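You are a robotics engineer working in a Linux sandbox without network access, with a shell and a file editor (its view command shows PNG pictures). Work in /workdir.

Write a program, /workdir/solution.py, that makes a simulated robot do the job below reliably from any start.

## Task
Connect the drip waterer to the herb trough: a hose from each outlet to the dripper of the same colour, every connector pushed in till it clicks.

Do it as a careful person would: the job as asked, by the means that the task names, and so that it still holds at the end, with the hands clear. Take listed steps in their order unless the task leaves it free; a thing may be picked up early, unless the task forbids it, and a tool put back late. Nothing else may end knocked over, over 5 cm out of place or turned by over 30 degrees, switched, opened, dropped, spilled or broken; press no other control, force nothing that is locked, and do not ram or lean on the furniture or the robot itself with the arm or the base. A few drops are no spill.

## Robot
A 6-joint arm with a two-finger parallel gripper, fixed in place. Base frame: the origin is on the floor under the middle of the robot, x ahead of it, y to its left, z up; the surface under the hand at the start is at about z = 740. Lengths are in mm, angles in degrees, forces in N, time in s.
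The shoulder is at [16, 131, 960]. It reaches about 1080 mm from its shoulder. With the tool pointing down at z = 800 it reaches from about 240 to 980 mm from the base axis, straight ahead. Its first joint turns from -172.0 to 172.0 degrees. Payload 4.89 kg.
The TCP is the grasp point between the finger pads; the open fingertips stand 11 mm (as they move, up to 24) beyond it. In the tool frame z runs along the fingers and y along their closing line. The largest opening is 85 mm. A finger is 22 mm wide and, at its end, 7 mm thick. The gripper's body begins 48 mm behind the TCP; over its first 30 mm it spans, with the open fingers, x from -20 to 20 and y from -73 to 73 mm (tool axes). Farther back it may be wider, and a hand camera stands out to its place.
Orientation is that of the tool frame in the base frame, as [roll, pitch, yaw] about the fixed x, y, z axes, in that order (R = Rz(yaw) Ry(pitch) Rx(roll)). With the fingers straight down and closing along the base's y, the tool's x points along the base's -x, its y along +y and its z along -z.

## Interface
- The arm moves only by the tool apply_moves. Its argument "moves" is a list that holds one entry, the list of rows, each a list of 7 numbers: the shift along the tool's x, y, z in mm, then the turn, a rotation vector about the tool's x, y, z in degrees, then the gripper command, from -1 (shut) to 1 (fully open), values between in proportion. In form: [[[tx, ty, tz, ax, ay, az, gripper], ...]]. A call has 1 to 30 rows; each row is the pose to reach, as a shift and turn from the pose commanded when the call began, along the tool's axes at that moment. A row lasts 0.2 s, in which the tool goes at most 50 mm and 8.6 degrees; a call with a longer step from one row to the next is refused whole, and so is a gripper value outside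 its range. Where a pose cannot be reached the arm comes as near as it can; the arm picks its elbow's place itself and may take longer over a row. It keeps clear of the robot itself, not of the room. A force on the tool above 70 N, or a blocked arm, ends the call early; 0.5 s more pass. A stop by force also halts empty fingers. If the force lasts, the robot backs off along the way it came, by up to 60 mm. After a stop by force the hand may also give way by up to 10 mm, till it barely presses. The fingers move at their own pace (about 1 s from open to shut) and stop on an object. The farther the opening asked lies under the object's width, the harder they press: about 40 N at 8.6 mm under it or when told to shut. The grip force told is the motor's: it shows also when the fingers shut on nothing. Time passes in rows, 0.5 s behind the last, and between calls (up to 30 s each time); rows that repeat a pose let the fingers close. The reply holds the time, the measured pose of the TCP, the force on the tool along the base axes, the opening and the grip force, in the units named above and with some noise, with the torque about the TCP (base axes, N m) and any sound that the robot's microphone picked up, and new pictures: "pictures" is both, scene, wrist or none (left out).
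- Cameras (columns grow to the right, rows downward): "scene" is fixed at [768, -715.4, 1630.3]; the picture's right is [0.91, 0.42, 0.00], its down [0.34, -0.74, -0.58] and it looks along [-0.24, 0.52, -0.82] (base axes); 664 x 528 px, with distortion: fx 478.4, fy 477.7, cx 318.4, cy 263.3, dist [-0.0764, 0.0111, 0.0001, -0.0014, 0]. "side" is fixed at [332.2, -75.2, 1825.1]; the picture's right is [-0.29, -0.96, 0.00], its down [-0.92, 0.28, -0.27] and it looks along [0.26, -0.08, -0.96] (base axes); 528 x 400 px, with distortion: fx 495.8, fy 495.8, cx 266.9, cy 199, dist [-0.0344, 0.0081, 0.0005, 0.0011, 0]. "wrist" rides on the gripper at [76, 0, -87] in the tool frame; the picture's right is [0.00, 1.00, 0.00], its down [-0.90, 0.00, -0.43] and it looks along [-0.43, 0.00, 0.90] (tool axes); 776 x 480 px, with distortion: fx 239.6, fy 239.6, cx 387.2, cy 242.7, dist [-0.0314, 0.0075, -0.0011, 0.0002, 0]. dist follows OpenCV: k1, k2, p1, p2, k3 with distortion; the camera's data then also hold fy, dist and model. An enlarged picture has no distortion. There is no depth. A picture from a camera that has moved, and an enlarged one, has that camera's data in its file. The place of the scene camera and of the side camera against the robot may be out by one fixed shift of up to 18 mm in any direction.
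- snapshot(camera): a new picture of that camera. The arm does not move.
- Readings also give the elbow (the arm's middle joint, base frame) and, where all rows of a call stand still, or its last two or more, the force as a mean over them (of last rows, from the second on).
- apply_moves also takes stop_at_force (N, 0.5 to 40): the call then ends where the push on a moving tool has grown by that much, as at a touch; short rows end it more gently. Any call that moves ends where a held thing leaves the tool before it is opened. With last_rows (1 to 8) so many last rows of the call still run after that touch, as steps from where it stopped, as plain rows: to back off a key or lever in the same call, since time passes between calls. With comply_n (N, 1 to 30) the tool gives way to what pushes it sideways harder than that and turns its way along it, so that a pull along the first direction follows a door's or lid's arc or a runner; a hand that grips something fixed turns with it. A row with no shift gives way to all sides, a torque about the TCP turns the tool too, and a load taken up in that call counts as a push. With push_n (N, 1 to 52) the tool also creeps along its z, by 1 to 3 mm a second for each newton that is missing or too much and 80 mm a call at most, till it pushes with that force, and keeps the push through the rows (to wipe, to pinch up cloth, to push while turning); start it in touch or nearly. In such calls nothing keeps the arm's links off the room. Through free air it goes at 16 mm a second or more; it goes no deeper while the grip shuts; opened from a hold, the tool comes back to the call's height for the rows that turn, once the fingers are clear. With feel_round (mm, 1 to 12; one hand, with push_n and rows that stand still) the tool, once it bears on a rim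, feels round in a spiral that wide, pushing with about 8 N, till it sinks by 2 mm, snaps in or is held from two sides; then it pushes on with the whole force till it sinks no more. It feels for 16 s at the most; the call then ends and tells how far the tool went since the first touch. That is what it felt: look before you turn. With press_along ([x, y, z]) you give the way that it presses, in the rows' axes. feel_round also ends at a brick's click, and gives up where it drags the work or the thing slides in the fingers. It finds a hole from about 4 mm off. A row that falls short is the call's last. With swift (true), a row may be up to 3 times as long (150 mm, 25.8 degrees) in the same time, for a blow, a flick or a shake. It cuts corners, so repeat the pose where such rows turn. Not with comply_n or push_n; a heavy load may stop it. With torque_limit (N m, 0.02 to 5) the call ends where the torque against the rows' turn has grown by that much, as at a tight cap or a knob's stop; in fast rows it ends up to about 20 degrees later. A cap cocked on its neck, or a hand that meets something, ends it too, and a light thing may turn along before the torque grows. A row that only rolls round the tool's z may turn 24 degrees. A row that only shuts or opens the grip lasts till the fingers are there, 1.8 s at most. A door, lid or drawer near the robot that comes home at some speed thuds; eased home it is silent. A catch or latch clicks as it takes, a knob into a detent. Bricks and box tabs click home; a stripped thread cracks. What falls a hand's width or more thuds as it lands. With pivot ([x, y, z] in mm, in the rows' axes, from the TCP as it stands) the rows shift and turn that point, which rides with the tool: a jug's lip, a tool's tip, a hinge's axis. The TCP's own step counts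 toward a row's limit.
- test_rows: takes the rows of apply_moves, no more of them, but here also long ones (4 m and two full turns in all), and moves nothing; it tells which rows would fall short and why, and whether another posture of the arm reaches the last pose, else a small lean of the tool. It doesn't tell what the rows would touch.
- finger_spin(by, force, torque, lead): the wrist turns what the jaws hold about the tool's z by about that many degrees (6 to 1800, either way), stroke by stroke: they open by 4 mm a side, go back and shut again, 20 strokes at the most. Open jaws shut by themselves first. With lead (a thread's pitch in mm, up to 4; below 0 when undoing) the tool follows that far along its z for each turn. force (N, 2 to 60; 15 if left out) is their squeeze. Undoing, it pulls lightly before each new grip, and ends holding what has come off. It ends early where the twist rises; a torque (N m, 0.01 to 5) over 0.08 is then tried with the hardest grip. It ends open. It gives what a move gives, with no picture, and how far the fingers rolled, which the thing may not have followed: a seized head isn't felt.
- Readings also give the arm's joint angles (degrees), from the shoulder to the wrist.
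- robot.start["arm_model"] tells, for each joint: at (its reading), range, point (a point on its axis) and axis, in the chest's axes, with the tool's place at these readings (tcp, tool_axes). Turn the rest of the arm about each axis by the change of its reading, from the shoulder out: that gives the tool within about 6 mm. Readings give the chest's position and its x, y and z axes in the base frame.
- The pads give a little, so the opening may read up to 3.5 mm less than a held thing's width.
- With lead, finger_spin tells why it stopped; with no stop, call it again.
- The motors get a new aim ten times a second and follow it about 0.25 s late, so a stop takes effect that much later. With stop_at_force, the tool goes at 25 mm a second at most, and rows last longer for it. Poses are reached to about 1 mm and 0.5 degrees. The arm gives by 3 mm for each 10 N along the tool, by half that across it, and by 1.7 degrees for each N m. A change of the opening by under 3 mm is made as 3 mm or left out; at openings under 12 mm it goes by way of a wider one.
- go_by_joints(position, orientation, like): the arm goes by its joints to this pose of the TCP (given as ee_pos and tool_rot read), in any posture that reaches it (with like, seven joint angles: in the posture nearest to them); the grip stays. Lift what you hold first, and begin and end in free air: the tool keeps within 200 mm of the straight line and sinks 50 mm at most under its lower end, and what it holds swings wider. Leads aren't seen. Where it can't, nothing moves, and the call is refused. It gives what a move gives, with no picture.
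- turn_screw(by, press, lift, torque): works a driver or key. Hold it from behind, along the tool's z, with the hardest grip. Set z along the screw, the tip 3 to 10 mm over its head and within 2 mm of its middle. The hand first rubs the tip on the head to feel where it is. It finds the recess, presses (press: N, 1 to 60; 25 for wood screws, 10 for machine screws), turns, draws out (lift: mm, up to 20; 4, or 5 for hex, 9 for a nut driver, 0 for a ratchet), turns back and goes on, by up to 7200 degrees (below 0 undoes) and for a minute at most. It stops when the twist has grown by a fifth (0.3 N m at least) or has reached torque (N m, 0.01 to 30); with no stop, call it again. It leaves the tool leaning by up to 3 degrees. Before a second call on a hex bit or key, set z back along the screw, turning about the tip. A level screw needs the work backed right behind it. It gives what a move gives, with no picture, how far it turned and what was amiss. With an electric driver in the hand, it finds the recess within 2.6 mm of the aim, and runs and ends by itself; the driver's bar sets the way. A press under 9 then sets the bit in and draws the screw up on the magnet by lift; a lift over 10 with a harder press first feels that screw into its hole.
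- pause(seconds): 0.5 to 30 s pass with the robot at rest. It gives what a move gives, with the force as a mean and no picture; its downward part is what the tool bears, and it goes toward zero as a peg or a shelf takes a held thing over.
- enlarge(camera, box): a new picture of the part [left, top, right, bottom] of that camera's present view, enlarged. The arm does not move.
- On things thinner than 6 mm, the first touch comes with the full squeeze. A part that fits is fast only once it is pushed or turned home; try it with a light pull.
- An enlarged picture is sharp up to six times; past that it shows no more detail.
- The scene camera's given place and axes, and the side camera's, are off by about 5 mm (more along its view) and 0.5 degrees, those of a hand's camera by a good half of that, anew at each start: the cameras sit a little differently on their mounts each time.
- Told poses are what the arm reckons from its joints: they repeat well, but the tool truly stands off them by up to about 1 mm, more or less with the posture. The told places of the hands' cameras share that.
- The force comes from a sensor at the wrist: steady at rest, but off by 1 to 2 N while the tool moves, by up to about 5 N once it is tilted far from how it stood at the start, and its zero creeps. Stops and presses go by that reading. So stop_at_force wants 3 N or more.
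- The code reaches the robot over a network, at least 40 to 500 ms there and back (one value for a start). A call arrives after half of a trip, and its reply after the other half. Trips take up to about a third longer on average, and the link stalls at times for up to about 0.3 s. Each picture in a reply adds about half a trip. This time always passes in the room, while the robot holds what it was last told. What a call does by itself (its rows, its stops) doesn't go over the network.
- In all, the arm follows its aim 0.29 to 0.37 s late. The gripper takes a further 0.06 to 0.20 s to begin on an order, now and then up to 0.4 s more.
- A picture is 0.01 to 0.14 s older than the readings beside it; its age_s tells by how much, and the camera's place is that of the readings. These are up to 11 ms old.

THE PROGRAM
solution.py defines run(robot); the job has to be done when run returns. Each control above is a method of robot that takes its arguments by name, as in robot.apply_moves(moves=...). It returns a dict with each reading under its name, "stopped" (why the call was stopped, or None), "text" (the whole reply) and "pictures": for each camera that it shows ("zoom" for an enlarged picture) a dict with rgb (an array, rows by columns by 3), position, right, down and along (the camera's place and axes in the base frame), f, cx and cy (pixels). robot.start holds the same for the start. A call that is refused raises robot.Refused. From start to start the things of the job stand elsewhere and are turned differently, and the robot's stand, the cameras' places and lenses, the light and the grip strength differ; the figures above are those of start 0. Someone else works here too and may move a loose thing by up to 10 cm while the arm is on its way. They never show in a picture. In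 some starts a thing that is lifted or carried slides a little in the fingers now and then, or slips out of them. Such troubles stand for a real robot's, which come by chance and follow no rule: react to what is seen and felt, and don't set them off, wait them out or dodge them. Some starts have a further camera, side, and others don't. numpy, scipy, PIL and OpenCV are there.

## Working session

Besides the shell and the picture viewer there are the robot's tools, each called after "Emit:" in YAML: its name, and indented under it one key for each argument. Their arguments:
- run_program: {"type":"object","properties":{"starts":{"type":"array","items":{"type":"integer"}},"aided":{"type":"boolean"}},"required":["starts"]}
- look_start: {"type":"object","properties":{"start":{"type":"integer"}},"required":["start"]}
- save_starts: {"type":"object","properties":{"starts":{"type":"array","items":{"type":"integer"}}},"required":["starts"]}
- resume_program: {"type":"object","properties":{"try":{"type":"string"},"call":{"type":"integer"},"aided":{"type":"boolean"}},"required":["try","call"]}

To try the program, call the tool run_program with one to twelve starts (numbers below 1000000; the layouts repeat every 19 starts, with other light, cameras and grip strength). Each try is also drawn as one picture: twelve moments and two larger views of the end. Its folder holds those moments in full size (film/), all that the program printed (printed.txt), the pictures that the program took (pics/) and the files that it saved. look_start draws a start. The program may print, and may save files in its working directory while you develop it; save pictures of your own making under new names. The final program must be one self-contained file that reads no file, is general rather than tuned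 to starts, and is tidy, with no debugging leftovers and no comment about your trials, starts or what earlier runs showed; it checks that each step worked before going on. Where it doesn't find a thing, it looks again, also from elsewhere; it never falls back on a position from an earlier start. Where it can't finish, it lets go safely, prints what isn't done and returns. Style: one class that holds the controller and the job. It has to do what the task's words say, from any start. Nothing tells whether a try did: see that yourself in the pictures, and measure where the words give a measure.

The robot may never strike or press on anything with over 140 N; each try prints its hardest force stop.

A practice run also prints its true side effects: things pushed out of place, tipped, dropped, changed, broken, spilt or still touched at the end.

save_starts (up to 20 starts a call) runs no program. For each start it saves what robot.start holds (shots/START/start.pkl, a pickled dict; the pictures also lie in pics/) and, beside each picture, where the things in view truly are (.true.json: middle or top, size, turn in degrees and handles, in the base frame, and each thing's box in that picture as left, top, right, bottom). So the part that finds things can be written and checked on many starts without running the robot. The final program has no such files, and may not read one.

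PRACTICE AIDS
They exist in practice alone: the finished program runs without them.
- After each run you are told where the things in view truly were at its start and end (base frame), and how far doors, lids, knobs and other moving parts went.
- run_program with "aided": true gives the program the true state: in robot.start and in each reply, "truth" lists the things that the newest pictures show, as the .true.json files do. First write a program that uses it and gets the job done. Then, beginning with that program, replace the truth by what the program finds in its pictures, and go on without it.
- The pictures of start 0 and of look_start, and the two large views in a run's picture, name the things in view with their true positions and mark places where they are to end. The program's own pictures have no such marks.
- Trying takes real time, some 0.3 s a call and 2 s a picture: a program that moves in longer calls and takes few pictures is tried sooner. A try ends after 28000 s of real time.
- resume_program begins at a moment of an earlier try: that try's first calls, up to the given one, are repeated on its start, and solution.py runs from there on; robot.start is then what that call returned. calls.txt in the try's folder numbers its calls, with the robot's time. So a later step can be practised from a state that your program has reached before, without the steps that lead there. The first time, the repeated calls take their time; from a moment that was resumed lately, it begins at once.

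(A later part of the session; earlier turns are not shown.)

```bash
cd /workdir; ls; ls dev; wc -l dev/core.py dev/hooks.py; sed -n 1,420p dev/core.py
```

```text
dev
pics
runs
shots
solution.py
start0
base.py
core.py
core_v1.py
core_v2.py
core_v3.py
core_v4.py
e1.py
e2.py
e3.py
e4.py
e5.py
ed.py
fix.pkl
hooks.py
lay.py
layouts.pkl
lg.sh
mk.sh
mont.py
off.py
t1.py
t10.py
t11.py
t12.py
t13.py
t14.py
t2.py
t3.py
t4.py
t5.py
t6.py
t7.py
t8.py
t9.py
vis.py
wt.py
x1.py
x2.py
x3.py
x4.py
 1265 dev/core.py
   85 dev/hooks.py
 1350 total
"""Connects each outlet of a drip waterer to the dripper of the same colour in a herb trough.

Lengths are in mm and angles in degrees. A connector is a pair (middle of its body, unit vector
towards its tip); a tool pose is a pair (TCP, rotation matrix), both in the base frame.
"""
import collections
import colorsys
import contextlib
import itertools

import cv2
import numpy as np
from scipy import ndimage, optimize, spatial
from scipy.spatial.transform import Rotation

EAST, UP = np.array([1.0, 0.0, 0.0]), np.array([0.0, 0.0, 1.0])
OUTLETS, DRIPPERS = 0, 1
HUES = {"red": 0, "orange": 25, "yellow": 50, "green": 120, "blue": 220, "purple": 285}

# The arm, and the joint angles that it is kept within.
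UPPER_ARM, FOREARM, SIDE_STEP, WRIST_STEP, HAND = 425.0, 392.0, 134.0, 100.0, 242.3
JOINT_LOW = np.array([-165, -30, 12, -60, 20, -170])
JOINT_HIGH = np.array([165, 105, 154, 238, 144, 170])

# The hand, in the tool frame.
OPENING, FINGER_END, PAD_HALF = 30.0, 24.0, 11.0
GAZE = np.array([-0.15, 0.0, 0.99])  # middle of what the wrist camera sees past the fingers
HAND_BOXES = [  # (x from, x to, y from, y to, z from, z to) at OPENING, mirrored in y
    (-11, 11, 15, 22, -10, 24), (-12, 12, 16, 29, -15, 6), (-14, 14, 16, 39, -45, -12),
    (-20, 20, 0, 63, -88, -45), (-39, 39, -39, 39, -215, -85), (-58, -38, -22, 22, -120, -70),
    (66, 96, -15, 15, -113, -82), (38, 84, -14, 14, -128, -105)]

# A connector, along its axis from the middle of its body.
TIP, BODY, BOOT = 23.0, 12.0, 20.0
HOSE_LENGTH, TRACE_STEP = 405.0, 6.0
HANG = 175.0  # how far a hose's free end hangs below the other, when that is held upright
LANDINGS = np.array([(65, 12), (70, 22), (65, 34)])  # and how far beside and ahead of it
DETOURS = np.array([(0, 0), (40, 0), (0, -50), (40, -50), (60, -80)])  # of the held end; the free one follows half way
FAR_EDGES = [  # straight pieces of one half of its outline: two ends of (along, towards the eye, sideways)
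    ((11, 2.9, 7), (6, 2.9, 7)), ((6, 2.9, 7), (1, 2.9, 7)), ((0, 2.9, 7), (-5, 2.9, 7)), ((-5, 2.9, 7), (-10, 2.9, 7)),
    ((21.5, 0, 3), (19, 0, 3)), ((19, 0, 3), (16.5, 0, 3)), ((-15, 0, 4.2), (-19, 0, 3.5)),
    ((12, 7, 0), (12, 7, 2.6)), ((12, 6.4, 3.5), (12, 3.5, 6.4)), ((-12, 7, 0), (-12, 7, 2.6)), ((23, 2, 0), (23, 2, 1))]
PLUG_EDGES = FAR_EDGES[:4] + FAR_EDGES[6:10]
HELD_EDGES = [  # the same for what shows between the fingers; the last piece is the end of the tip
    ((21.5, 0, 3), (18.5, 0, 3)), ((18.5, 0, 3), (15.5, 0, 3)), ((11, 7, 2.9), (5, 7, 2.9)), ((-3, 7, 2.9), (-10, 7, 2.9)),
    ((-15, 0, 4.15), (-19, 0, 3.6)), ((12, 7, 0), (12, 7, 2.6)), ((12, 6.4, 3.5), (12, 3.5, 6.4)),
    ((-20, 3.5, 0), (-20, 2.9, 2)), ((22, 2.9, 0.8), (22, 1.8, 2.4)), ((22.1, 0, 2.9), (22.9, 0, 2.1)), ((23, 2, 0), (23, 1.6, 1.2))]
FAINT = {"looks": 0.2, "colour": 0.03}  # the step at which an edge counts half
FAR_FIT = [("looks", 5), ("looks", 4), ("looks", 3), ("looks", 2), ("colour", 1.2), ("colour", 1.2)]
HELD_FIT = [("colour", 0.8), ("colour", 0.5), ("colour", 0.3), ("colour", 0.3)]
GREY, BRASS, BLACK = 0, 1, 2
PATTERN = [(-15, GREY), (-9, GREY), (0, GREY), (9, GREY), (17, BRASS), (21, BRASS), (-25, BLACK), (-32, BLACK)]

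# The waterer and the trough, measured from the tops of their sockets.
TABLE, SOCKET_RADIUS, OUTLET_HEIGHT = 740.0, 12.0, 85.0
CASES = [((0, 0, -60), (47, 107, 50)), ((26, 0, -74), (50, 180, 50))]  # middle and half size
PLANT_OFFSET, PLANT_RADIUS, PLANT_HEIGHT = 47.0, 22.0, 52.0
ARCH_HEIGHT, CLEAR_HEIGHT, EYE_HEIGHT = 215.0, 250.0, 385.0
LIFT, HOVER, TOUCH_DOWN, DEPTH, SET_BACK = 60.0, 20.0, 40.0, 3.0, 4.0
TRIES, AWKWARD = 8, 70  # failures allowed for a colour; the cost of a plan that is worth bettering
LEANS, ROUNDS, BACK_OFFS = np.arange(30, 86, 5), np.arange(0, 360, 15), (70, 170)
SEARCH = [(0, 295), (0, -295), (80, 100), (80, -100), (200, 300), (200, -300), (0, 520), (0, -520), (-140, 120),
          (-140, -120), (200, 520), (200, -520), (300, 100), (300, -100)]  # from the outlets: towards the trough, along the row
PARKING = [(out, side * along, 0) for out in (-25, 50) for along in (165, 215, 265) for side in (1, -1)]
PECKS = sorted(((1.6 * (a + b % 2 / 2), 1.4 * b) for a in range(-3, 4) for b in range(-2, 3)),
               key=lambda peck: np.hypot(peck[0], 1.3 * peck[1]))[:19]


def unit(v):
    return np.asarray(v, float) / np.linalg.norm(v, axis=-1, keepdims=True)


def dot(a, b):
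    return (a * b).sum(-1)


def across(v, axis):
    """The direction of v, less its part along the axis."""
    return unit(v - dot(v, axis)[..., None] * axis + 1e-9)


def frame(z, x):
    z, x = np.broadcast_arrays(unit(z), across(x, unit(z)))
    return np.stack([x, np.cross(z, x), z], -1)


def swung(v, axis, degrees):
    """v turned about an axis at right angles to it."""
    a = np.radians(degrees)[..., None]
    return np.cos(a) * v + np.sin(a) * np.cross(axis, v)


def angle(a, b):
    return np.degrees(np.arccos(np.clip(dot(unit(a), unit(b)), -1, 1)))


def yaw_between(a, b):
    """The turn about the vertical that takes one direction to another."""
    return np.degrees(np.arctan2(a[..., 0] * b[..., 1] - a[..., 1] * b[..., 0], dot(a[..., :2], b[..., :2])))


def ramp(x, zero, one):
    return np.clip((x - zero) / (one - zero), 0, 1)


def lattice(*axes):
    return np.stack(np.meshgrid(*axes, indexing="ij"), -1)


def project(view, points):
    """Pixels of points in a picture; what is behind the camera falls outside it."""
    d = (points - view["position"]) @ view["axes"]
    x, y = np.moveaxis(d[..., :2] / np.maximum(d[..., 2:], 1e-3), -1, 0)
    if view.get("dist") is not None:
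        r = np.minimum(x * x + y * y, 3)
        x, y = np.array([x, y]) * (1 + view["dist"][0] * r + view["dist"][1] * r * r)
    return np.stack([view["f"] * x + view["cx"], view.get("fy", view["f"]) * y + view["cy"]], -1)


def sample(image, pixels):
    flat = np.clip(pixels, -9, 9999).astype(np.float32).reshape(-1, 2)
    grid = np.pad(flat, ((0, -len(flat) % 1024), (0, 0))).reshape(-1, 1024, 2)
    values = cv2.remap(image, grid, None, cv2.INTER_LINEAR).reshape(-1, *image.shape[2:])
    return values[:len(flat)].reshape(pixels.shape[:-1] + image.shape[2:])


def top_view(view, middle, half, grain):
    """The picture redrawn on the level plane through `middle`, and the plane's points."""
    steps = np.arange(-half, half + grain / 2, grain)
    points = middle + lattice(steps, steps, [0])[:, :, 0]
    return sample(view["rgb"].astype(np.float32), project(view, points)), points


def ring_mean(image, inner, outer, grain):
    n = int(outer / grain) + 1
    radius = np.hypot(*np.mgrid[-n:n + 1, -n:n + 1]) * grain
    ring = ((radius >= inner) & (radius <= outer)).astype(np.float32)
    return cv2.filter2D(image, -1, ring / ring.sum())


def tint_match(pixels, colours):
    """How well pixels agree with colours, whatever their brightness."""
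    a, b = (rgb / (rgb.sum(-1, keepdims=True) + 10) for rgb in (pixels, colours))
    return np.exp(-dot(a - b, a - b) / 0.1 ** 2)


def peaks(score, size, least):
    found = np.argwhere((score == ndimage.maximum_filter(score, size)) & (score > least))
    return tuple(found[np.argsort(-score[tuple(found.T)])].T)


def socket_score(image, grain):
    """How much each place of a top view is an evenly coloured face round a colourless hole."""
    face = ring_mean(image, 5.5, 9.5, grain)
    spread = np.sqrt(np.maximum(ring_mean(image ** 2, 5.5, 9.5, grain) - face ** 2, 0).sum(-1))
    hole, colour = ring_mean(np.ptp(image, axis=-1), 0, 3.2, grain), np.ptp(face, axis=-1)
    return (colour - hole - 1.5 * spread) / (colour + 15), face


def find_hole(view, near, within):
    """Where the hole of a socket shows on the level plane through `near`, or None."""
    grain, border = 0.25, 40
    image, points = top_view(view, near, within + border * grain, grain)
    score, face = socket_score(image, grain)
    score = score[border:-border, border:-border]
    if score.max() < 0.15:
        return None
    best = tuple(np.add(np.unravel_index(score.argmax(), score.shape), border))
    pale, hole = ramp(np.ptp(image, axis=-1) / np.ptp(face[best]), 0.75, 0.3), points[best]
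    for _ in range(3):
        weight = pale * (np.linalg.norm(points - hole, axis=-1) < 5.5) + 1e-9
        hole = (points * weight[..., None]).sum((0, 1)) / weight.sum()
    return hole


def outline(view, middle, axis, edges):
    """Pixels of the ends of a connector's edge pieces."""
    towards = across(view["position"] - middle, axis)
    basis = np.stack([axis, towards, np.cross(axis, towards)], -2)
    both_halves = np.concatenate([edges, np.multiply(edges, [1, 1, -1])])
    return project(view, middle[..., None, None, :] + both_halves @ basis[..., None, :, :])


def edge_contrast(image, ends, offsets):
    """The image's step across each edge piece at offsets (pixels) from it, and the pieces' normals."""
    first, run = ends[..., 0, :], ends[..., 1, :] - ends[..., 0, :]
    normal = unit(run[..., ::-1] * [1, -1] + 1e-9)
    on_edge = first[..., None, :] + np.linspace(0.1, 0.9, 5)[:, None] * run[..., None, :]
    pixels = on_edge[..., None, :] + offsets[:, None] * normal[..., None, None, :]
    step = sample(image, pixels + normal[..., None, None, :]) - sample(image, pixels - normal[..., None, None, :])
    return np.linalg.norm(step.mean(-3), axis=-1), normal


def fit_connector(views, middle, axis, edges, rounds):
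    """Draws a connector's outline onto the edges in the pictures; gives it and the share of edges met.

    Each round names the image to use and how far (mm) to seek. Each of several pictures may be a little off.
    """
    basis = frame(axis, UP + [0.3, 0.2, 0])[:, :2]
    scales = [view["f"] / np.linalg.norm(middle - view["position"]) for view in views]
    priors = np.append(np.full(5, 0.02), np.full(2 * len(views), 0.5))

    def connector(x):
        return middle + x[:3], unit(axis + basis @ x[3:5] / BOOT)

    def outlines(x):
        return [outline(v, *connector(x), edges) + off * k for v, off, k in zip(views, x[5:].reshape(-1, 2), scales)]

    def gaps(x):
        return dot(np.mean(outlines(x), 2) - places, normals) / np.reshape(scales, (-1, 1))

    x, steps = np.zeros(len(priors)), np.linspace(-1, 1, 41)
    for image, reach in rounds:
        marks = []
        for view, ends, scale in zip(views, outlines(x), scales):
            contrast, normal = edge_contrast(view[image], ends, steps * reach * scale)
            crest = contrast == ndimage.maximum_filter1d(contrast, 3, axis=1)
            crest[:, [0, -1]] = False
            best = (crest * np.sqrt(contrast) * np.exp(-0.5 * steps ** 2)).argmax(1)
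            found = (crest * contrast)[np.arange(len(best)), best]
            marks.append((ends.mean(1) + normal * steps[best, None] * reach * scale, normal, found / (found + FAINT[image])))
        places, normals, weights = map(np.array, zip(*marks))
        x = optimize.least_squares(lambda x: np.append(gaps(x) * weights, x * priors), x, loss="cauchy", f_scale=reach / 4).x
    return connector(x), np.mean((np.abs(gaps(x)) < reach / 2) & (weights > 0.25))


def straight(start, goal):
    """The straight way between two poses, as a function of the share of it that is done."""
    turn = Rotation.from_matrix(start[1].T @ goal[1]).as_rotvec()
    return lambda share: (start[0] + share * (goal[0] - start[0]), start[1] @ Rotation.from_rotvec(share * turn).as_matrix())


def paced(way, step, twist=8.0):
    """Poses along a way, at most `step` mm and `twist` degrees apart."""
    share = np.linspace(0, 1, 400)
    positions, turns = way(share[:, None])
    turned = np.degrees(Rotation.from_matrix(turns[:-1].swapaxes(1, 2) @ turns[1:]).magnitude())
    rows = np.append(0, np.cumsum(np.maximum(np.linalg.norm(np.diff(positions, axis=0), axis=1) / step, turned / twist) + 1e-9))
    return list(zip(*way(np.interp(np.linspace(0, rows[-1], int(rows[-1]) + 2)[1:], rows, share)[:, None])))


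def hand_balls():
    """The hand as balls (x, y, z, radius) in the tool frame."""
    balls = []
    for box in np.reshape(HAND_BOXES, (-1, 3, 2)):
        radius = np.ptp(box, axis=1).min() / 2
        axes = [np.linspace(a + radius, b - radius, int(np.ceil((b - a) / radius / 1.5 - 4 / 3 - 1e-6)) + 1)
                for a, b in box]
        balls += [(*p, radius) for p in lattice(*axes).reshape(-1, 3)]
        if radius < 30:
            balls += [(*p, 0) for p in lattice(*box).reshape(-1, 3)]
    return np.unique(np.concatenate([balls, np.multiply(balls, [1, -1, 1, 1])]), axis=0)


def grip_pose(middle, axis, heading, lean, depth):
    """The tool pose that holds a connector, leaning off its axis, with the fingers pointing along `heading`."""
    cos, sin = np.cos(np.radians(lean))[..., None], np.sin(np.radians(lean))[..., None]
    turn = frame(cos * axis + sin * heading, sin * axis - cos * heading)
    end = middle + (BODY - SET_BACK - PAD_HALF * sin) * axis + np.asarray(depth)[..., None] * heading
    return end - FINGER_END * turn[..., 2], turn


def holding_pose(held, heading, tip):
    """The tool pose that has a held connector upright with its tip at this place."""
    turn = frame(-UP, heading) @ frame(held[1], UP).T
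    return tip - turn @ (held[0] + TIP * held[1]), turn


def carry_yaws(connector, grips, seats):
    """How far a connector is twisted about the vertical between each way round of taking it and of seating it."""
    upright = Rotation.align_vectors([-UP], [connector[1]])[0]
    return yaw_between(upright.apply(grips[1][0, :, :, 1])[:, None], seats[1][0, :, :, 1])


def same_hose(one, other):
    """Whether two traces, from either end, run along the same hose."""
    return np.median(spatial.distance.cdist(one, other).min(1)) < 8


# A loose end is a connector with the points along its hose. The rest of a plan holds for a hose's first end only.
Plan = collections.namedtuple("Plan", "cost grip seat row connector hose landing detour", defaults=(None, None))


class Trouble(Exception):
    """A step that did not work out, and the tool poses that are better avoided from now on."""

    def __init__(self, what, *poses):
        super().__init__(what)
        self.poses = poses


class HoseJob:
    def __init__(self, robot):
        self.robot = robot
        self.shoulder = np.array(robot.start["chest position"]) + robot.start["arm_model"]["point"][0]
        self.clicks = self.surveys = 0
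        self.read(robot.start)
        self.aim, self.opening = self.pose, 85.0
        lens = self.view_of(robot.start["pictures"]["wrist"])
        self.lens = dict(lens, position=(lens["position"] - self.pose[0]) @ self.pose[1],
                         axes=self.pose[1].T @ lens["axes"])
        self.mount = np.zeros(6)  # the wrist camera's shift and turn from where it is said to be
        self.white = np.full(3, 200.0)
        self.balls = hand_balls()
        self.sockets = np.zeros((2, 5, 3))  # [outlets or drippers, colour]
        self.colours = np.zeros((2, 5, 3))
        self.filled = np.zeros((2, 5), bool)
        self.hoses = {}  # colour: points along its hose
        self.free_ends = {}  # colour: where the second connector of its hose was last known to be
        self.spares = []  # (connector, points along its hose) for the ends of the loose hoses
        self.joined = np.zeros(5, bool)  # colours whose hose was seen to run from outlet to dripper
        self.failed = []  # tool poses at which a try went wrong
        self.held = self.taken_at = None  # the connector in the tool frame, and the pose in which it was taken
        self.top = TABLE + 10 + OUTLET_HEIGHT  # height of the outlets

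    # ---------------------------------------------------------------- the arm

    def joints(self, position, turn):
        """Joint angles for tool poses (NaN if there are none), and points along the wrist and forearm."""
        z = turn[..., 2]
        wrist = position - HAND * z - self.shoulder
        with np.errstate(invalid="ignore"):
            base = np.arctan2(wrist[..., 1], wrist[..., 0]) - np.arcsin(SIDE_STEP / np.hypot(wrist[..., 0], wrist[..., 1]))
            ahead = swung(EAST, UP, np.degrees(base))
            left = np.cross(UP, ahead)
            pitch = np.degrees(np.arctan2(dot(z, ahead), z[..., 2])) % 360 - 90
            link = swung(UP, left, pitch)
            end = wrist - WRIST_STEP * link - SIDE_STEP * left
            elbow = np.arccos((dot(end, end) - UPPER_ARM ** 2 - FOREARM ** 2) / (2 * UPPER_ARM * FOREARM))
            lift = np.arctan2(dot(end, ahead), end[..., 2]) - np.arctan2(FOREARM * np.sin(elbow), UPPER_ARM + FOREARM * np.cos(elbow))
            roll = np.arctan2(-dot(turn[..., 0], np.cross(z, link)), -dot(turn[..., 0], link))
            base, lift, elbow, roll = np.degrees([base, lift, elbow, roll])
            q = np.stack([base, lift, elbow, lift + elbow - pitch + 90, angle(z, left), roll], -1)
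        fore = swung(UP, left, lift + elbow)
        return q, self.shoulder + np.stack([wrist, end + SIDE_STEP * left, end, end - 100 * fore, end - 200 * fore], -2)

    def reaches(self, position, turn):
        q = self.joints(position, turn)[0]
        base, lift = q[..., 0], q[..., 1]
        clear_of_stand = (lift > -6 - 0.3 * np.maximum(60 - base, 0)) & (base > -103 - 0.55 * np.maximum(lift - 22, 0))
        return ((q > JOINT_LOW) & (q < JOINT_HIGH)).all(-1) & clear_of_stand

    def tool_pose(self, q):
        base, lift, elbow, bend, swing, roll = np.moveaxis(q, -1, 0)
        left, pitch = swung(EAST, UP, base + 90), lift + elbow - bend + 90
        upper, fore, link = (swung(UP, left, degrees) for degrees in (lift, lift + elbow, pitch))
        z = swung(left, -link, swing)
        position = self.shoulder + UPPER_ARM * upper + FOREARM * fore + SIDE_STEP * left + WRIST_STEP * link + HAND * z
        return position, frame(z, -swung(link, z, roll))

    def read(self, reply):
        self.reply = reply
        self.pose = np.array(reply["ee_pos"], float), Rotation.from_euler("xyz", reply["tool_rot"], degrees=True).as_matrix()
        self.force = np.array(reply.get("mean force", reply["ft_force"]), float)
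        self.clicks += any(line.startswith("heard") and ("snap" in line or "click" in line) for line in reply["text"].splitlines())

    def follow(self, poses, **options):
        """Sends the tool through poses, one to a row; tells whether it got to the end.

        The force's zero changes as the tool tilts, so a call that watches the force turns only a little.
        """
        grip = min(self.opening / 42.5 - 1, 1.0)
        while poses:
            origin, axes = self.aim
            rows = np.array([[*(p - origin) @ axes, *Rotation.from_matrix(axes.T @ r).as_rotvec(degrees=True), grip]
                             for p, r in poses[:30]])
            count = np.cumprod(np.linalg.norm(rows[:, 3:6], axis=1) < (22 if options else 170)).sum()
            self.read(self.robot.apply_moves(moves=[rows[:count].tolist()], **options))
            if self.reply["stopped"] or "out of reach" in self.reply["text"]:
                self.aim = self.pose
                return False
            self.aim, poses = poses[count - 1], poses[count:]
        return True

    def go(self, position, turn=None, step=40.0, rest=0, **options):
        """Moves the tool along a straight line, then holds still for some rows."""
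        goal = position, self.aim[1] if turn is None else turn
        return self.follow(paced(straight(self.aim, goal), step) + [goal] * rest, **options)

    def settle(self):
        """Comes to rest in free air, so that the next move starts from the measured pose."""
        self.follow([self.aim] * 2)
        self.aim = self.pose

    def set_opening(self, opening):
        self.opening = opening
        self.follow([self.aim] * 4)

    def highest(self, position, turn):
        """The pose raised towards the free air above the hoses, as far as the arm reaches."""
        above = position + np.arange(0, max(self.top + CLEAR_HEIGHT - position[2], 0) + 5, 10)[:, None] * UP
        return above[max(np.cumprod(self.reaches(above, turn)).sum() - 1, 0)], turn

    def sweep(self, start, goal, level):
        """The way between two poses that the joints allow, kept up at a level and within reach."""
        first, last = (self.joints(*pose)[0] for pose in (start, goal))
        if np.isnan(first + last).any():
            return straight(start, goal)

        def way(lift, inward):
            def poses(share):
                positions, turns = self.tool_pose(first + share * (last - first))
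                middle = np.minimum(1, 4 * np.minimum(share, 1 - share))
                line = start[0][2] + share * (goal[0][2] - start[0][2])
                wanted = line + middle * np.maximum(level - line, 0)
                return (positions + lift * np.maximum(wanted - positions[:, 2:], 0) * UP
                        + inward * middle * across(self.shoulder - positions, UP)), turns
            return poses

        ways = [way(lift, inward) for lift in (1, 0.7, 0.4, 0) for inward in (0, 50, -50, 100, -100)]
        return max(ways, key=lambda poses: self.reaches(*poses(np.linspace(0, 1, 40)[:, None])).sum())

    def travel(self, position, turn):
        """Moves the empty hand to a pose by way of the free air above the hoses."""
        self.go(*self.highest(*self.aim), step=48)
        return self.follow(paced(self.sweep(self.aim, (position, turn), self.top + CLEAR_HEIGHT), 48))

    def descend(self, position, turn):
        """Goes down to a pose, slowly and ready to stop once among the rigid things."""
        above = position + max(self.top + 110 - position[2], 0) * UP
```

```bash
cd /workdir; sed -n 420,850p dev/core.py
```

```text
        above = position + max(self.top + 110 - position[2], 0) * UP
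        if self.aim[0][2] > above[2] and not self.go(above, turn, step=35):
            return False
        return self.go(position, turn, step=5, stop_at_force=9)

    # ---------------------------------------------------------------- the things in the way

    def row_frame(self, row):
        """Middle and axes (away from the waterer's front, along the row, up) of a row of sockets."""
        middle = self.sockets[row].mean(0)
        along = np.linalg.svd(self.sockets[row] - middle)[2][0]
        away = np.cross(along, UP)
        return middle, frame(UP, away * np.sign(away @ np.diff(self.sockets.mean(1), axis=0)[0]))

    def ranks(self):
        """Each socket's number in its row, from -2 to 2."""
        return np.argsort(np.argsort(self.sockets @ self.row_frame(OUTLETS)[1][:, 1])) - 2

    def clearance(self, points):
        """Distance of points from the board, the waterer, the trough, its plants, the sockets and their plugs."""
        gap = points[..., 2] - (self.top - OUTLET_HEIGHT)
        posts = [(s, SOCKET_RADIUS) for s in self.sockets.reshape(-1, 3)]
        posts += [(s + (BODY + BOOT) * UP, 7.5) for s in self.sockets[self.filled]]
        for row, (centre, half) in enumerate(CASES):
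            middle, axes = self.row_frame(row)
            out = np.abs((points - middle) @ axes - centre) - half
            gap = np.minimum(gap, np.linalg.norm(np.maximum(out, 0), axis=-1) + np.minimum(out.max(-1), 0))
        posts += [(s + axes @ [PLANT_OFFSET, 0, PLANT_HEIGHT], PLANT_RADIUS) for s in self.sockets[DRIPPERS]]
        for top, radius in posts:
            beside = np.hypot(points[..., 0] - top[0], points[..., 1] - top[1]) - radius
            above = points[..., 2] - top[2]
            gap = np.minimum(gap, np.where((beside > 0) & (above > 0), np.hypot(beside, above), np.maximum(beside, above)))
        return gap

    def blocked(self, eyes, points):
        """Whether the waterer or the trough stands between eyes and points."""
        hidden = False
        for row, (centre, half) in enumerate(CASES):
            middle, axes = self.row_frame(row)
            eye, ray = (eyes - middle) @ axes - centre, (points - eyes) @ axes + 1e-9
            near, far = -eye / ray - half / np.abs(ray), -eye / ray + half / np.abs(ray)
            hidden |= near.max(-1) < np.minimum(far.min(-1), 0.97)
        return hidden

    def in_sight(self, view, points):
        """Which points a picture shows, not hidden by the fingers, the waterer or the trough."""
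        x, y = np.moveaxis(project(view, points), -1, 0)
        rows, columns = view["rgb"].shape[:2]
        shown = (x > 1) & (x < columns - 2) & (y > 1) & (y < min(rows - 2, view["cy"] + 0.16 * view["f"]))
        return shown & ~self.blocked(view["position"], points)

    # ---------------------------------------------------------------- pictures

    @staticmethod
    def view_of(picture, mount=np.zeros(6)):
        axes = np.column_stack([picture["right"], picture["down"], picture["along"]])
        return dict(picture, picture=picture, position=np.array(picture["position"]) + axes @ mount[:3],
                    axes=axes @ Rotation.from_rotvec(mount[3:], degrees=True).as_matrix())

    def prepare(self, view):
        """Adds the colour slopes, and the likeness of each pixel to a connector's body, its tip and a hose."""
        image = cv2.GaussianBlur((view["rgb"] / self.white).astype(np.float32), (0, 0), 0.8)
        red, green, blue = cv2.split(image)
        light = image.max(-1)
        chroma = (light - image.min(-1)) / (light + 0.03)
        sunk = 1 - light / (cv2.morphologyEx(light, cv2.MORPH_CLOSE, np.ones((15, 15))) + 0.01)
        grey = ramp(chroma, 0.36, 0.2) * ramp(light, 0.15, 0.25) * ramp(light, 0.98, 0.85)
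        brass = ramp(blue / (red + 0.02), 0.42, 0.27) * ramp(np.abs(green / (red + 0.01) - 0.76), 0.26, 0.14)
        black = np.maximum(ramp(light + 0.25 * np.maximum(chroma - 0.25, 0), 0.3, 0.18),
                           ramp(sunk, 0.35, 0.6) * ramp(light, 0.45, 0.3))
        view["looks"] = cv2.GaussianBlur(np.dstack([grey, brass, black]), (0, 0), 1.0)
        view["colour"] = image
        return view

    def enlarge(self, target, radius):
        """A wrist picture of the ball with this middle and radius."""
        position, turn = self.pose
        lens = dict(self.lens, position=position + turn @ self.lens["position"], axes=turn @ self.lens["axes"])
        size = np.array(lens["rgb"].shape[1::-1])
        half = np.minimum(size / size[1] * radius * lens["f"] / np.linalg.norm(target - lens["position"]), size / 2)
        middle = np.clip(project(lens, target), half, size - half)
        box = np.round(np.append(middle - half, middle + half)).astype(int).tolist()
        reply = self.robot.enlarge(camera="wrist", box=box)
        return self.prepare(self.view_of(reply["pictures"]["zoom"], self.mount))

    def eye_poses(self, eyes, target, headings):
        """Tool poses [eye, heading] in which the wrist camera faces a target, and which of them can be taken up."""
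        turns = frame(target - eyes[..., None, :], swung(EAST, UP, headings)) @ frame(GAZE, EAST).T
        positions = eyes[..., None, :] - turns @ self.lens["position"]
        lowest = positions[..., 2] + (turns[..., 2, :] @ self.balls[:, :3].T - self.balls[:, 3]).min(-1)
        return positions, turns, self.reaches(positions, turns) & (lowest > self.top + (ARCH_HEIGHT if self.filled.any() else PLANT_HEIGHT))

    def effort(self, positions, turns):
        q = self.joints(positions, turns)[0]
        return np.abs(q - np.delete(self.reply["joint angles"], 2)).sum(-1) + 0.3 * np.abs(q[..., 5])

    def look_from(self, eyes, target, headings=ROUNDS):
        """Brings the wrist camera to the handiest of these eyes, facing the target; gives its number, or None."""
        positions, turns, possible = self.eye_poses(np.reshape(eyes, (-1, 3)), target, headings)
        if not possible.any():
            return None
        best = np.unravel_index(np.where(possible, self.effort(positions, turns), np.inf).argmin(), possible.shape)
        self.travel(positions[best], turns[best])
        self.settle()
        return best[0]

    def viewpoints(self, target, count, slant):
        """Eyes within reach that see a place from well-spread sides, about this far off the vertical."""
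        self.surveys += 1
        ways = swung(EAST, UP, 37 * self.surveys + np.arange(0, 360, 20))
        eyes = np.multiply.outer([5, 130, 200, 270, 340, 420], ways)[:, :, None] + np.outer(EYE_HEIGHT - np.arange(4) * 35, UP)
        eyes = np.append(target[:2], self.top) + eyes.reshape(-1, 3)
        eyes = eyes[self.eye_poses(eyes, target, ROUNDS)[2].any(1)]
        if len(eyes) < count:
            raise Trouble("a place could not be looked at")
        tilt, chosen = angle(eyes - target, UP), []
        cost = 0.3 * tilt + np.maximum(tilt - slant, 0) + 0.05 * np.abs(np.linalg.norm(eyes - target, axis=1) - 480)
        if self.sockets.any():
            cost += 60 * self.blocked(eyes, target)
        for _ in range(count):
            chosen.append(eyes[cost.argmin()])
            cost += 70 * np.exp(-(angle(eyes - target, chosen[-1] - target) / 30) ** 2)
        return chosen

    def survey(self, target, radii, slant=33, count=5):
        """Pictures of a place from several sides; one list of them for each radius."""
        eyes, views = self.viewpoints(target, count, slant), []
        while eyes:
            eyes.pop(self.look_from(eyes, target))
            views.append([self.enlarge(target, radius) for radius in radii])
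        return [list(same) for same in zip(*views)]

    def agreed(self, views, points, value):
        """The mean of value(view) over the pictures that show each point."""
        shown = np.array([self.in_sight(view, points) for view in views])
        return (shown * np.array([value(view) for view in views])).sum(0) / np.maximum(shown.sum(0), 2.5)

    # ---------------------------------------------------------------- finding things

    def spot_waterer(self, view):
        """(Sureness, middle) of the likeliest row of five differently coloured dots in a picture."""
        grain = 2.5
        image, points = top_view(view, np.array([100.0, 0, self.top]), 900, grain)
        vivid = np.ptp(image, axis=-1) / (image.max(-1) + 15) * (angle(points - view["position"], view["axes"][:, 2]) < 63)
        score = ring_mean(vivid, 0, 11, grain) - ring_mean(vivid, 17, 24, grain)
        found = tuple(index[:80] for index in peaks(score, 9, 0.1))
        dots, weights, colours = points[found], score[found], ring_mean(image, 0, 9, grain)[found]
        colours = colours / colours.sum(1, keepdims=True)
        best = 0.0, None
        for a, b in itertools.combinations(dots, 2):
            if 110 < np.linalg.norm(a - b) < 220:
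                gaps = spatial.distance.cdist(np.linspace(a, b, 5), dots)
                met = gaps.argmin(1)[gaps.min(1) < 7]
                sureness = weights[met].sum() * np.linalg.norm(colours[met] - colours[met].mean(0), axis=1).mean()
                if len(met) >= 4 and sureness > best[0]:
                    best = sureness, (a + b) / 2
        return best

    def likely_places(self):
        """Where the waterer seems to stand: first in the pictures of the start, then in new ones from round about."""
        pictures = self.robot.start["pictures"].values()
        for way in swung(EAST, UP, np.array([0, -50, 50, -100, 100, 0])):
            spots = [self.spot_waterer(self.view_of(picture)) for picture in pictures]
            yield from (middle for sureness, middle in sorted(spots, key=lambda spot: -spot[0]) if sureness > 0)
            self.look_from(450 * way + (self.top + EYE_HEIGHT) * UP, 600 * way + self.top * UP)
            pictures = [self.robot.snapshot(camera=camera)["pictures"][camera] for camera in ("wrist", "scene")]

    def name_sockets(self, view, middle):
        """Picks the two rows of sockets out of a picture from above and pairs them by colour."""
        image, points = top_view(view, middle, 300, 1.0)
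        score, face = socket_score(image, 1.0)
        found = tuple(index[:20] for index in peaks(score, 15, 0.15))
        places, colours = points[found], face[found] / face[found].sum(1, keepdims=True)
        rows = []
        for a, b in itertools.combinations(places, 2):
            gaps = spatial.distance.cdist(np.linspace(a, b, 5), places)
            if gaps.min(1).max() < 5 and np.linalg.norm(a - b) > 100:
                rows.append((np.linalg.norm(a - b), gaps.argmin(1)))
        if len(rows) != 2:
            return False
        outlets, drippers = (row for _, row in sorted(rows, key=lambda row: row[0]))
        partner = optimize.linear_sum_assignment(spatial.distance.cdist(colours[outlets], colours[drippers]))[1]
        self.sockets, self.colours = places[[outlets, drippers[partner]]], face[found][[outlets, drippers[partner]]]
        return True

    def measure_sockets(self, views, first=False):
        """Fits two even rows to the holes that are seen; the first time, their height and the camera's mounting too."""
        near = self.sockets.reshape(-1, 3)
        seen = [(view["picture"], i, project(view, hole), np.linalg.norm(hole - view["position"]) / view["f"])
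                for view in views for i in np.flatnonzero(self.in_sight(view, near) & ~self.filled.ravel())
                if (hole := find_hole(view, near[i], 12 if first else 6)) is not None]
        ranks = self.ranks()[..., None]
        guess = np.concatenate([self.mount, self.sockets.mean(1).ravel(), (ranks * self.sockets).sum(1)[:, :2].ravel() / 10])
        doubt = np.array([3] * 3 + [0.3] * 3 + [30] * 10 if first else [0.01] * 6 + [2, 2, 0.01] * 2 + [0.3] * 4)

        def places(x):
            return x[6:12].reshape(2, 1, 3) + ranks * np.pad(x[12:].reshape(2, 1, 2), ((0, 0), (0, 0), (0, 1)))

        def misfit(change):
            x = guess + change * doubt
            holes = places(x).reshape(-1, 3)
            gaps = [(project(self.view_of(picture, x[:6]), holes[i]) - pixel) * scale / 0.3 for picture, i, pixel, scale in seen]
            return np.concatenate(gaps + [change])

        x = guess + doubt * optimize.least_squares(misfit, np.zeros(len(guess)), loss="soft_l1").x
        self.mount, self.sockets = x[:6], places(x)
        self.top = self.sockets[OUTLETS, :, 2].mean()

    def track_row(self, views, row):
        """Follows the waterer or the trough by its coloured sockets; tells whether it has been moved."""
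        middle, half, grain = self.sockets[row].mean(0), 300, 2.0
        match = sum(tint_match(top_view(view, middle, half, grain)[0][:, :, None], self.colours[row]) for view in views)
        rings = cv2.split(ring_mean(match, 7, 12, grain) - ring_mean(match, 16, 22, grain))
        steps = np.arange(-130, 131, grain)
        shifts = lattice(steps, steps, [0]).reshape(-1, 1, 3)
        tries = middle + shifts + swung(self.sockets[row] - middle, UP, np.arange(-45, 46, 1.5)[:, None])[:, None]
        score = sum(sample(ring, ((tries[:, :, i] - middle)[..., 1::-1] + half) / grain) for i, ring in enumerate(rings))
        moved = np.linalg.norm(tries - self.sockets[row], axis=-1).max(-1) > 5
        if score[moved].max() < 1.15 * score[~moved].max():
            return False
        self.sockets[row] = tries[moved][score[moved].argmax()]
        return True

    def bareness(self, view, row, colour):
        """How much of a socket's face shows close round its hole, where a plug would hide it."""
        ring = self.sockets[row, colour] + 5.8 * swung(EAST, UP, ROUNDS)
        return (tint_match(sample(view["rgb"].astype(np.float32), project(view, ring)), self.colours[row, colour]) > 0.3).mean()

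    def find_sockets(self):
        """Finds the outlets and the drippers, then measures them from close by."""
        for place, (beyond, radius) in ((p, look) for p in self.likely_places() for look in ((70, 210), (0, 320))):
            middle = place + beyond * across(place - self.shoulder, UP)
            with contextlib.suppress(Trouble):
                (view,), = self.survey(middle, [radius], slant=0, count=1)
                if self.name_sockets(view, middle):
                    break
        else:
            raise Trouble("the waterer and the trough were not found")
        outlets, axes = self.row_frame(OUTLETS)
        lid = outlets + lattice([-25, 25], np.arange(-90, 91, 10), [-10]).reshape(-1, 3) @ axes.T
        self.white = np.median(sample(view["rgb"].astype(np.float32), project(view, lid)), axis=0)
        middle, views = self.sockets.mean((0, 1)), [view]
        for row, eye, heading in ((None, (-200, 0, 300), 180), (None, (-40, 200, 300), 90), (None, (-40, -200, 300), 270),
                                  (OUTLETS, (0, 50, 210), 120), (OUTLETS, (-60, -50, 210), 240), (DRIPPERS, (-80, 0, 230), 180)):
            target = middle if row is None else self.sockets[row].mean(0)
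            facing = yaw_between(EAST, axes[:, 0]) + heading + np.array([-15, 0, 15])
            if any(self.look_from(target + axes @ eye, target, headings) is not None for headings in (facing, ROUNDS)):
                views.append(self.enlarge(target, 150 if row is None else 100))
        self.measure_sockets(views, first=True)

    def find_connectors(self, views, target, radius, least, apart):
        """The likeliest loose connectors round a place, as (likeness, share of edges met, connector)."""
        steps = np.arange(-radius, radius + 1, 4)
        heights = np.arange(self.top - OUTLET_HEIGHT - 13, max(self.top, target[2]) + 45, 4)
        points = lattice(target[0] + steps, target[1] + steps, heights).reshape(-1, 3)

        def body_by_hose(view):
            scale = view["f"] / np.linalg.norm(target - view["position"])
            body = cv2.GaussianBlur(view["looks"][..., GREY], (0, 0), 3 * scale)
            return sample(body * ndimage.maximum_filter(view["looks"][..., BLACK], int(56 * scale)), project(view, points))

        score = self.agreed(views, points, body_by_hose)
        order = np.argsort(-score)[:2500]
        points = points[order[score[order] > 0.4]]
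        points = points[self.clearance(points + 18 * UP * (points[:, 2:] < self.top - OUTLET_HEIGHT + 6)) > 2]
        if not len(points):
            return []
        count = np.arange(200)
        rise = np.linspace(-1, 0.35, len(count))[:, None]
        axes = swung(EAST, UP, 137.5 * count) * np.sqrt(1 - rise ** 2) + rise * UP

        def likeness(view):
            parts = [sample(view["looks"], project(view, points[:, None] + s * axes))[..., kind] for s, kind in PATTERN]
            return np.mean(parts, axis=0).T

        score = self.agreed(views, points[None], likeness)
        found = []
        while score.max() > least and len(found) < 14:
            way, place = np.unravel_index(score.argmax(), score.shape)
            seeing = [view for view in views if self.in_sight(view, points[place])]
            connector, met = fit_connector(seeing, points[place], axes[way], FAR_EDGES, FAR_FIT)
            found.append((score.max(), met, connector))
            score[:, np.linalg.norm(points - points[place], axis=1) < apart] = 0
        return sorted(found, key=lambda find: -find[0] - find[1])

    def note_spares(self, place):
        """Renews the list of the loose hoses' ends round a place."""
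        wide, close = self.survey(place, [260, 130])
        self.spares = [spare for spare in self.spares if np.linalg.norm((spare[0][0] - place)[:2]) > 120]
        taken = [hose[end] for hose in self.hoses.values() for end in (0, -1)] + [hose[0] for _, hose in self.spares]
        for likeness, met, connector in self.find_connectors(close, place, 130, 0.62, 20):
            if likeness + met > 1.5 and all(np.linalg.norm(connector[0] - BOOT * connector[1] - boot) > 12 for boot in taken):
                hose = self.trace_hose(wide, connector)
                taken.append(hose[0])
                if len(hose) > 15 and (spatial.distance.cdist(hose, self.sockets[self.filled] + (BODY + BOOT) * UP) > 12).all():
                    self.spares.append((connector, hose))

    def find_spares(self):
        """Looks for the loose hoses beside the waterer, then farther afield, till there are enough."""
        middle, axes = self.row_frame(OUTLETS)
        for count, (out, along) in enumerate(SEARCH):
            if len(self.spares) >= max(2 * (~self.filled.any(0)).sum() - count // 3, 1):
                break
            with contextlib.suppress(Trouble):
                self.note_spares(middle + axes @ [out, along, 7 - OUTLET_HEIGHT])
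        if not self.spares:
            raise Trouble("no loose hose was found")

    def find_free_end(self, colour):
        """The loose connector of a hose that has one end plugged in, and the hose from there on."""
        plug, wide, tried = (self.sockets[self.filled[:, colour].argmax(), colour] + BODY * UP, -UP), [], []
        places = [self.free_ends[colour]]
        while places and len(tried) < 3:
            tried.append(places.pop())
            more, close = self.survey(tried[-1], [290, 80], slant=38)
            wide += more
            for likeness, met, connector in self.find_connectors(close, tried[-1], 48, 0.45, 7)[:4]:
                loose = np.linalg.norm(self.sockets[self.filled] + BODY * UP - connector[0], axis=1).min() > 12
                if met > 0.6 and loose and (hose := self.link(wide, connector, plug)) is not None:
                    self.hoses[colour], self.free_ends[colour] = hose, connector[0]
                    return connector, hose
            ends = [self.trace_hose(views, plug)[-1] - 10 * UP for views in (more, wide)] + [self.hoses[colour][-1]]
            places = [end for end in places + ends if spatial.distance.cdist([end], tried).min() > 30]
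        raise Trouble("the free end of a hose was not found")

    def inspect(self):
        """Sees where the sockets now stand, which plugs are still seated and how their hoses run."""
        for _ in range(3):
            wide, close = self.survey(self.sockets.mean((0, 1)) + 45 * UP, [300, 190])
            moved = [self.track_row(wide, row) for row in (OUTLETS, DRIPPERS)]
            self.measure_sockets(close)
            if not any(moved):
                break
        for row, colour in np.argwhere(self.filled):
            bare = [self.bareness(view, row, colour) for view in wide + close if self.in_sight(view, self.sockets[row, colour])]
            self.filled[row, colour] = sum(bare) <= 0.6 * len(bare)
        self.hoses, self.joined = {}, np.zeros(5, bool)
        for colour in np.flatnonzero(self.filled.any(0)):
            plugs = [(socket + BODY * UP, -UP) for socket in self.sockets[self.filled[:, colour], colour]]
            hose = self.link(wide, *plugs) if len(plugs) == 2 else None
            self.joined[colour] = hose is not None
            self.hoses[colour] = np.concatenate([self.trace_hose(wide, plug) for plug in plugs]) if hose is None else hose

    def trace_hose(self, views, connector):
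        """Points along the hose that leaves a connector, as far as the pictures agree on it."""
        step, (middle, axis) = TRACE_STEP, connector
        paths, ways, scores = (middle - BOOT * axis)[None, None], -axis[None], np.zeros(1)
        bends = np.radians([0] + [7] * 6 + [15] * 8 + [27] * 10)
        round_ = np.concatenate([np.linspace(0, 360, n, endpoint=False) for n in (1, 6, 8, 10)])
        best = -np.inf, paths[0]
        for _ in range(int(HOSE_LENGTH * 1.08 / step)):
            sideways = swung(across(np.array([0.6, 0.5, 0.62]), ways)[:, None], ways[:, None], round_)
            ways = (np.cos(bends)[:, None] * ways[:, None] + np.sin(bends)[:, None] * sideways).reshape(-1, 3)
            parent = np.repeat(np.arange(len(paths)), len(bends))
            points = paths[parent, -1] + step * ways
            black = self.agreed(views, points, lambda view: sample(view["looks"], project(view, points))[:, BLACK])
            scores = (scores[:, None] - 1.5 * bends ** 2).ravel() + black ** 2 - 0.3
            order = np.argsort(-scores)
            distinct = np.unique(np.round(np.hstack([points / 2.5, ways * 3]))[order], axis=0, return_index=True)[1]
            keep = order[np.sort(distinct)[:150]]
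            paths, ways, scores = np.concatenate([paths[parent[keep]], points[keep, None]], 1), ways[keep], scores[keep]
            if scores[0] > best[0]:
                best = scores[0], paths[0]
        return best[1]

    def link(self, views, first, last):
        """The hose between two connectors, if the traces from both meet where they add up to its length; else None."""
        one, other = self.trace_hose(views, first), self.trace_hose(views, last)
        lengths = TRACE_STEP * np.add.outer(np.arange(len(one)), np.arange(len(other)))
        gaps = spatial.distance.cdist(one, other) + np.maximum(np.abs(lengths - HOSE_LENGTH) - 12, 0)
        i, j = np.unravel_index(gaps.argmin(), gaps.shape)
        return np.concatenate([one[:i], other[j::-1]]) if gaps.min() < 9 else None

    def fit_held(self, view, held):
        """Finds the connector between the fingers, where it may have slid or tilted; gives it in the tool frame."""
        (position, turn), sideways = self.pose, self.pose[1][:, 1]
        middle, axis = position + turn @ (held[0] * [1, 0, 1]), turn @ unit(held[1] * [1, 0, 1])
        edges = np.array(HELD_EDGES)
        edges[-1, :, 1] *= np.sign((middle + TIP * axis - view["position"]) @ axis)
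        scale = view["f"] / np.linalg.norm(middle - view["position"])
        image = cv2.GaussianBlur(view["colour"], (0, 0), 0.3 * scale)
        tries = lattice(np.arange(-9, 9.1, 0.5), np.arange(-8, 8.1, 2), np.arange(-24, 25, 3), [-0.7, 0, 0.7]).reshape(-1, 4)
        middles = middle + tries[:, [0, 1, 3]] @ [axis, np.cross(sideways, axis), sideways]
        axes = swung(axis, sideways, tries[:, 2])

        def strength(image, middle, axis):
            contrast = edge_contrast(image, outline(view, middle, axis, edges), np.zeros(1))[0]
            return (contrast / (contrast + FAINT["colour"])).mean((-1, -2))

        score, fits = strength(image, middles, axes) - 0.02 * np.linalg.norm(tries / [9, 9, 24, 9], axis=1), []
        for _ in range(8):
            best = score.argmax()
            fits.append(fit_connector([view], middles[best], axes[best], edges, HELD_FIT))
            score[np.abs((tries - tries[best]) / [1.2, 3, 4, 9]).max(1) < 1] = 0
        (middle, axis), met = max(fits, key=lambda fit: strength(view["colour"], *fit[0]))
        return ((middle - position) @ turn, axis @ turn), met

    # ---------------------------------------------------------------- planning

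    def others(self, colour):
        """The plugged hoses of the other colours."""
        return [hose for other, hose in self.hoses.items() if other != colour]

    def room(self, positions, turns, hoses):
        """For tool poses: the arm's distance from rigid things (NaN if out of reach) and from these hoses."""
        reached = self.reaches(positions, turns)
        rigid, soft = np.full(reached.shape, np.nan), np.full(reached.shape, 99.0)
        positions, turns = positions[reached], np.broadcast_to(turns, reached.shape + (3, 3))[reached]
        points = np.concatenate([positions[:, None] + self.balls[:, :3] @ turns.swapaxes(1, 2), self.joints(positions, turns)[1]], 1)
        radii = np.append(self.balls[:, 3], [55, 62, 68, 55, 55])
        gaps = points[..., 2] - self.top - PLANT_HEIGHT - 5
        low = gaps - radii < 10
        gaps[low] = self.clearance(points[low])
        rigid[reached] = (gaps - radii).min(1)
        if hoses:
            tree = spatial.cKDTree(np.concatenate(hoses)[::2])
            soft[reached] = np.minimum((tree.query(points, distance_upper_bound=70)[0] - radii).min(1), 99)
        return rigid, soft

    def pose_costs(self, positions, turns, hoses, margin=8):
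        """What it costs to pass through tool poses: much if the hand presses into a hose, which may then trap it."""
        rigid, soft = self.room(positions, turns, hoses)
        cost = np.maximum(margin - rigid, 0) + 0.3 * np.clip(12 - soft, 0, 25) + 0.7 * np.clip(-2 - soft, 0, 15)
        return np.where(rigid <= 0.5, np.inf, cost)

    def way_costs(self, positions, turns, hoses):
        """What it costs to reach and leave tool poses, for each length of backing off along the fingers."""
        def leg(back, up, margin=8):
            cost = self.pose_costs(positions - back * turns[..., 2] + up * UP, turns, hoses, margin)
            return np.where(np.isnan(cost), 2 if up > 60 else np.inf, cost)
```

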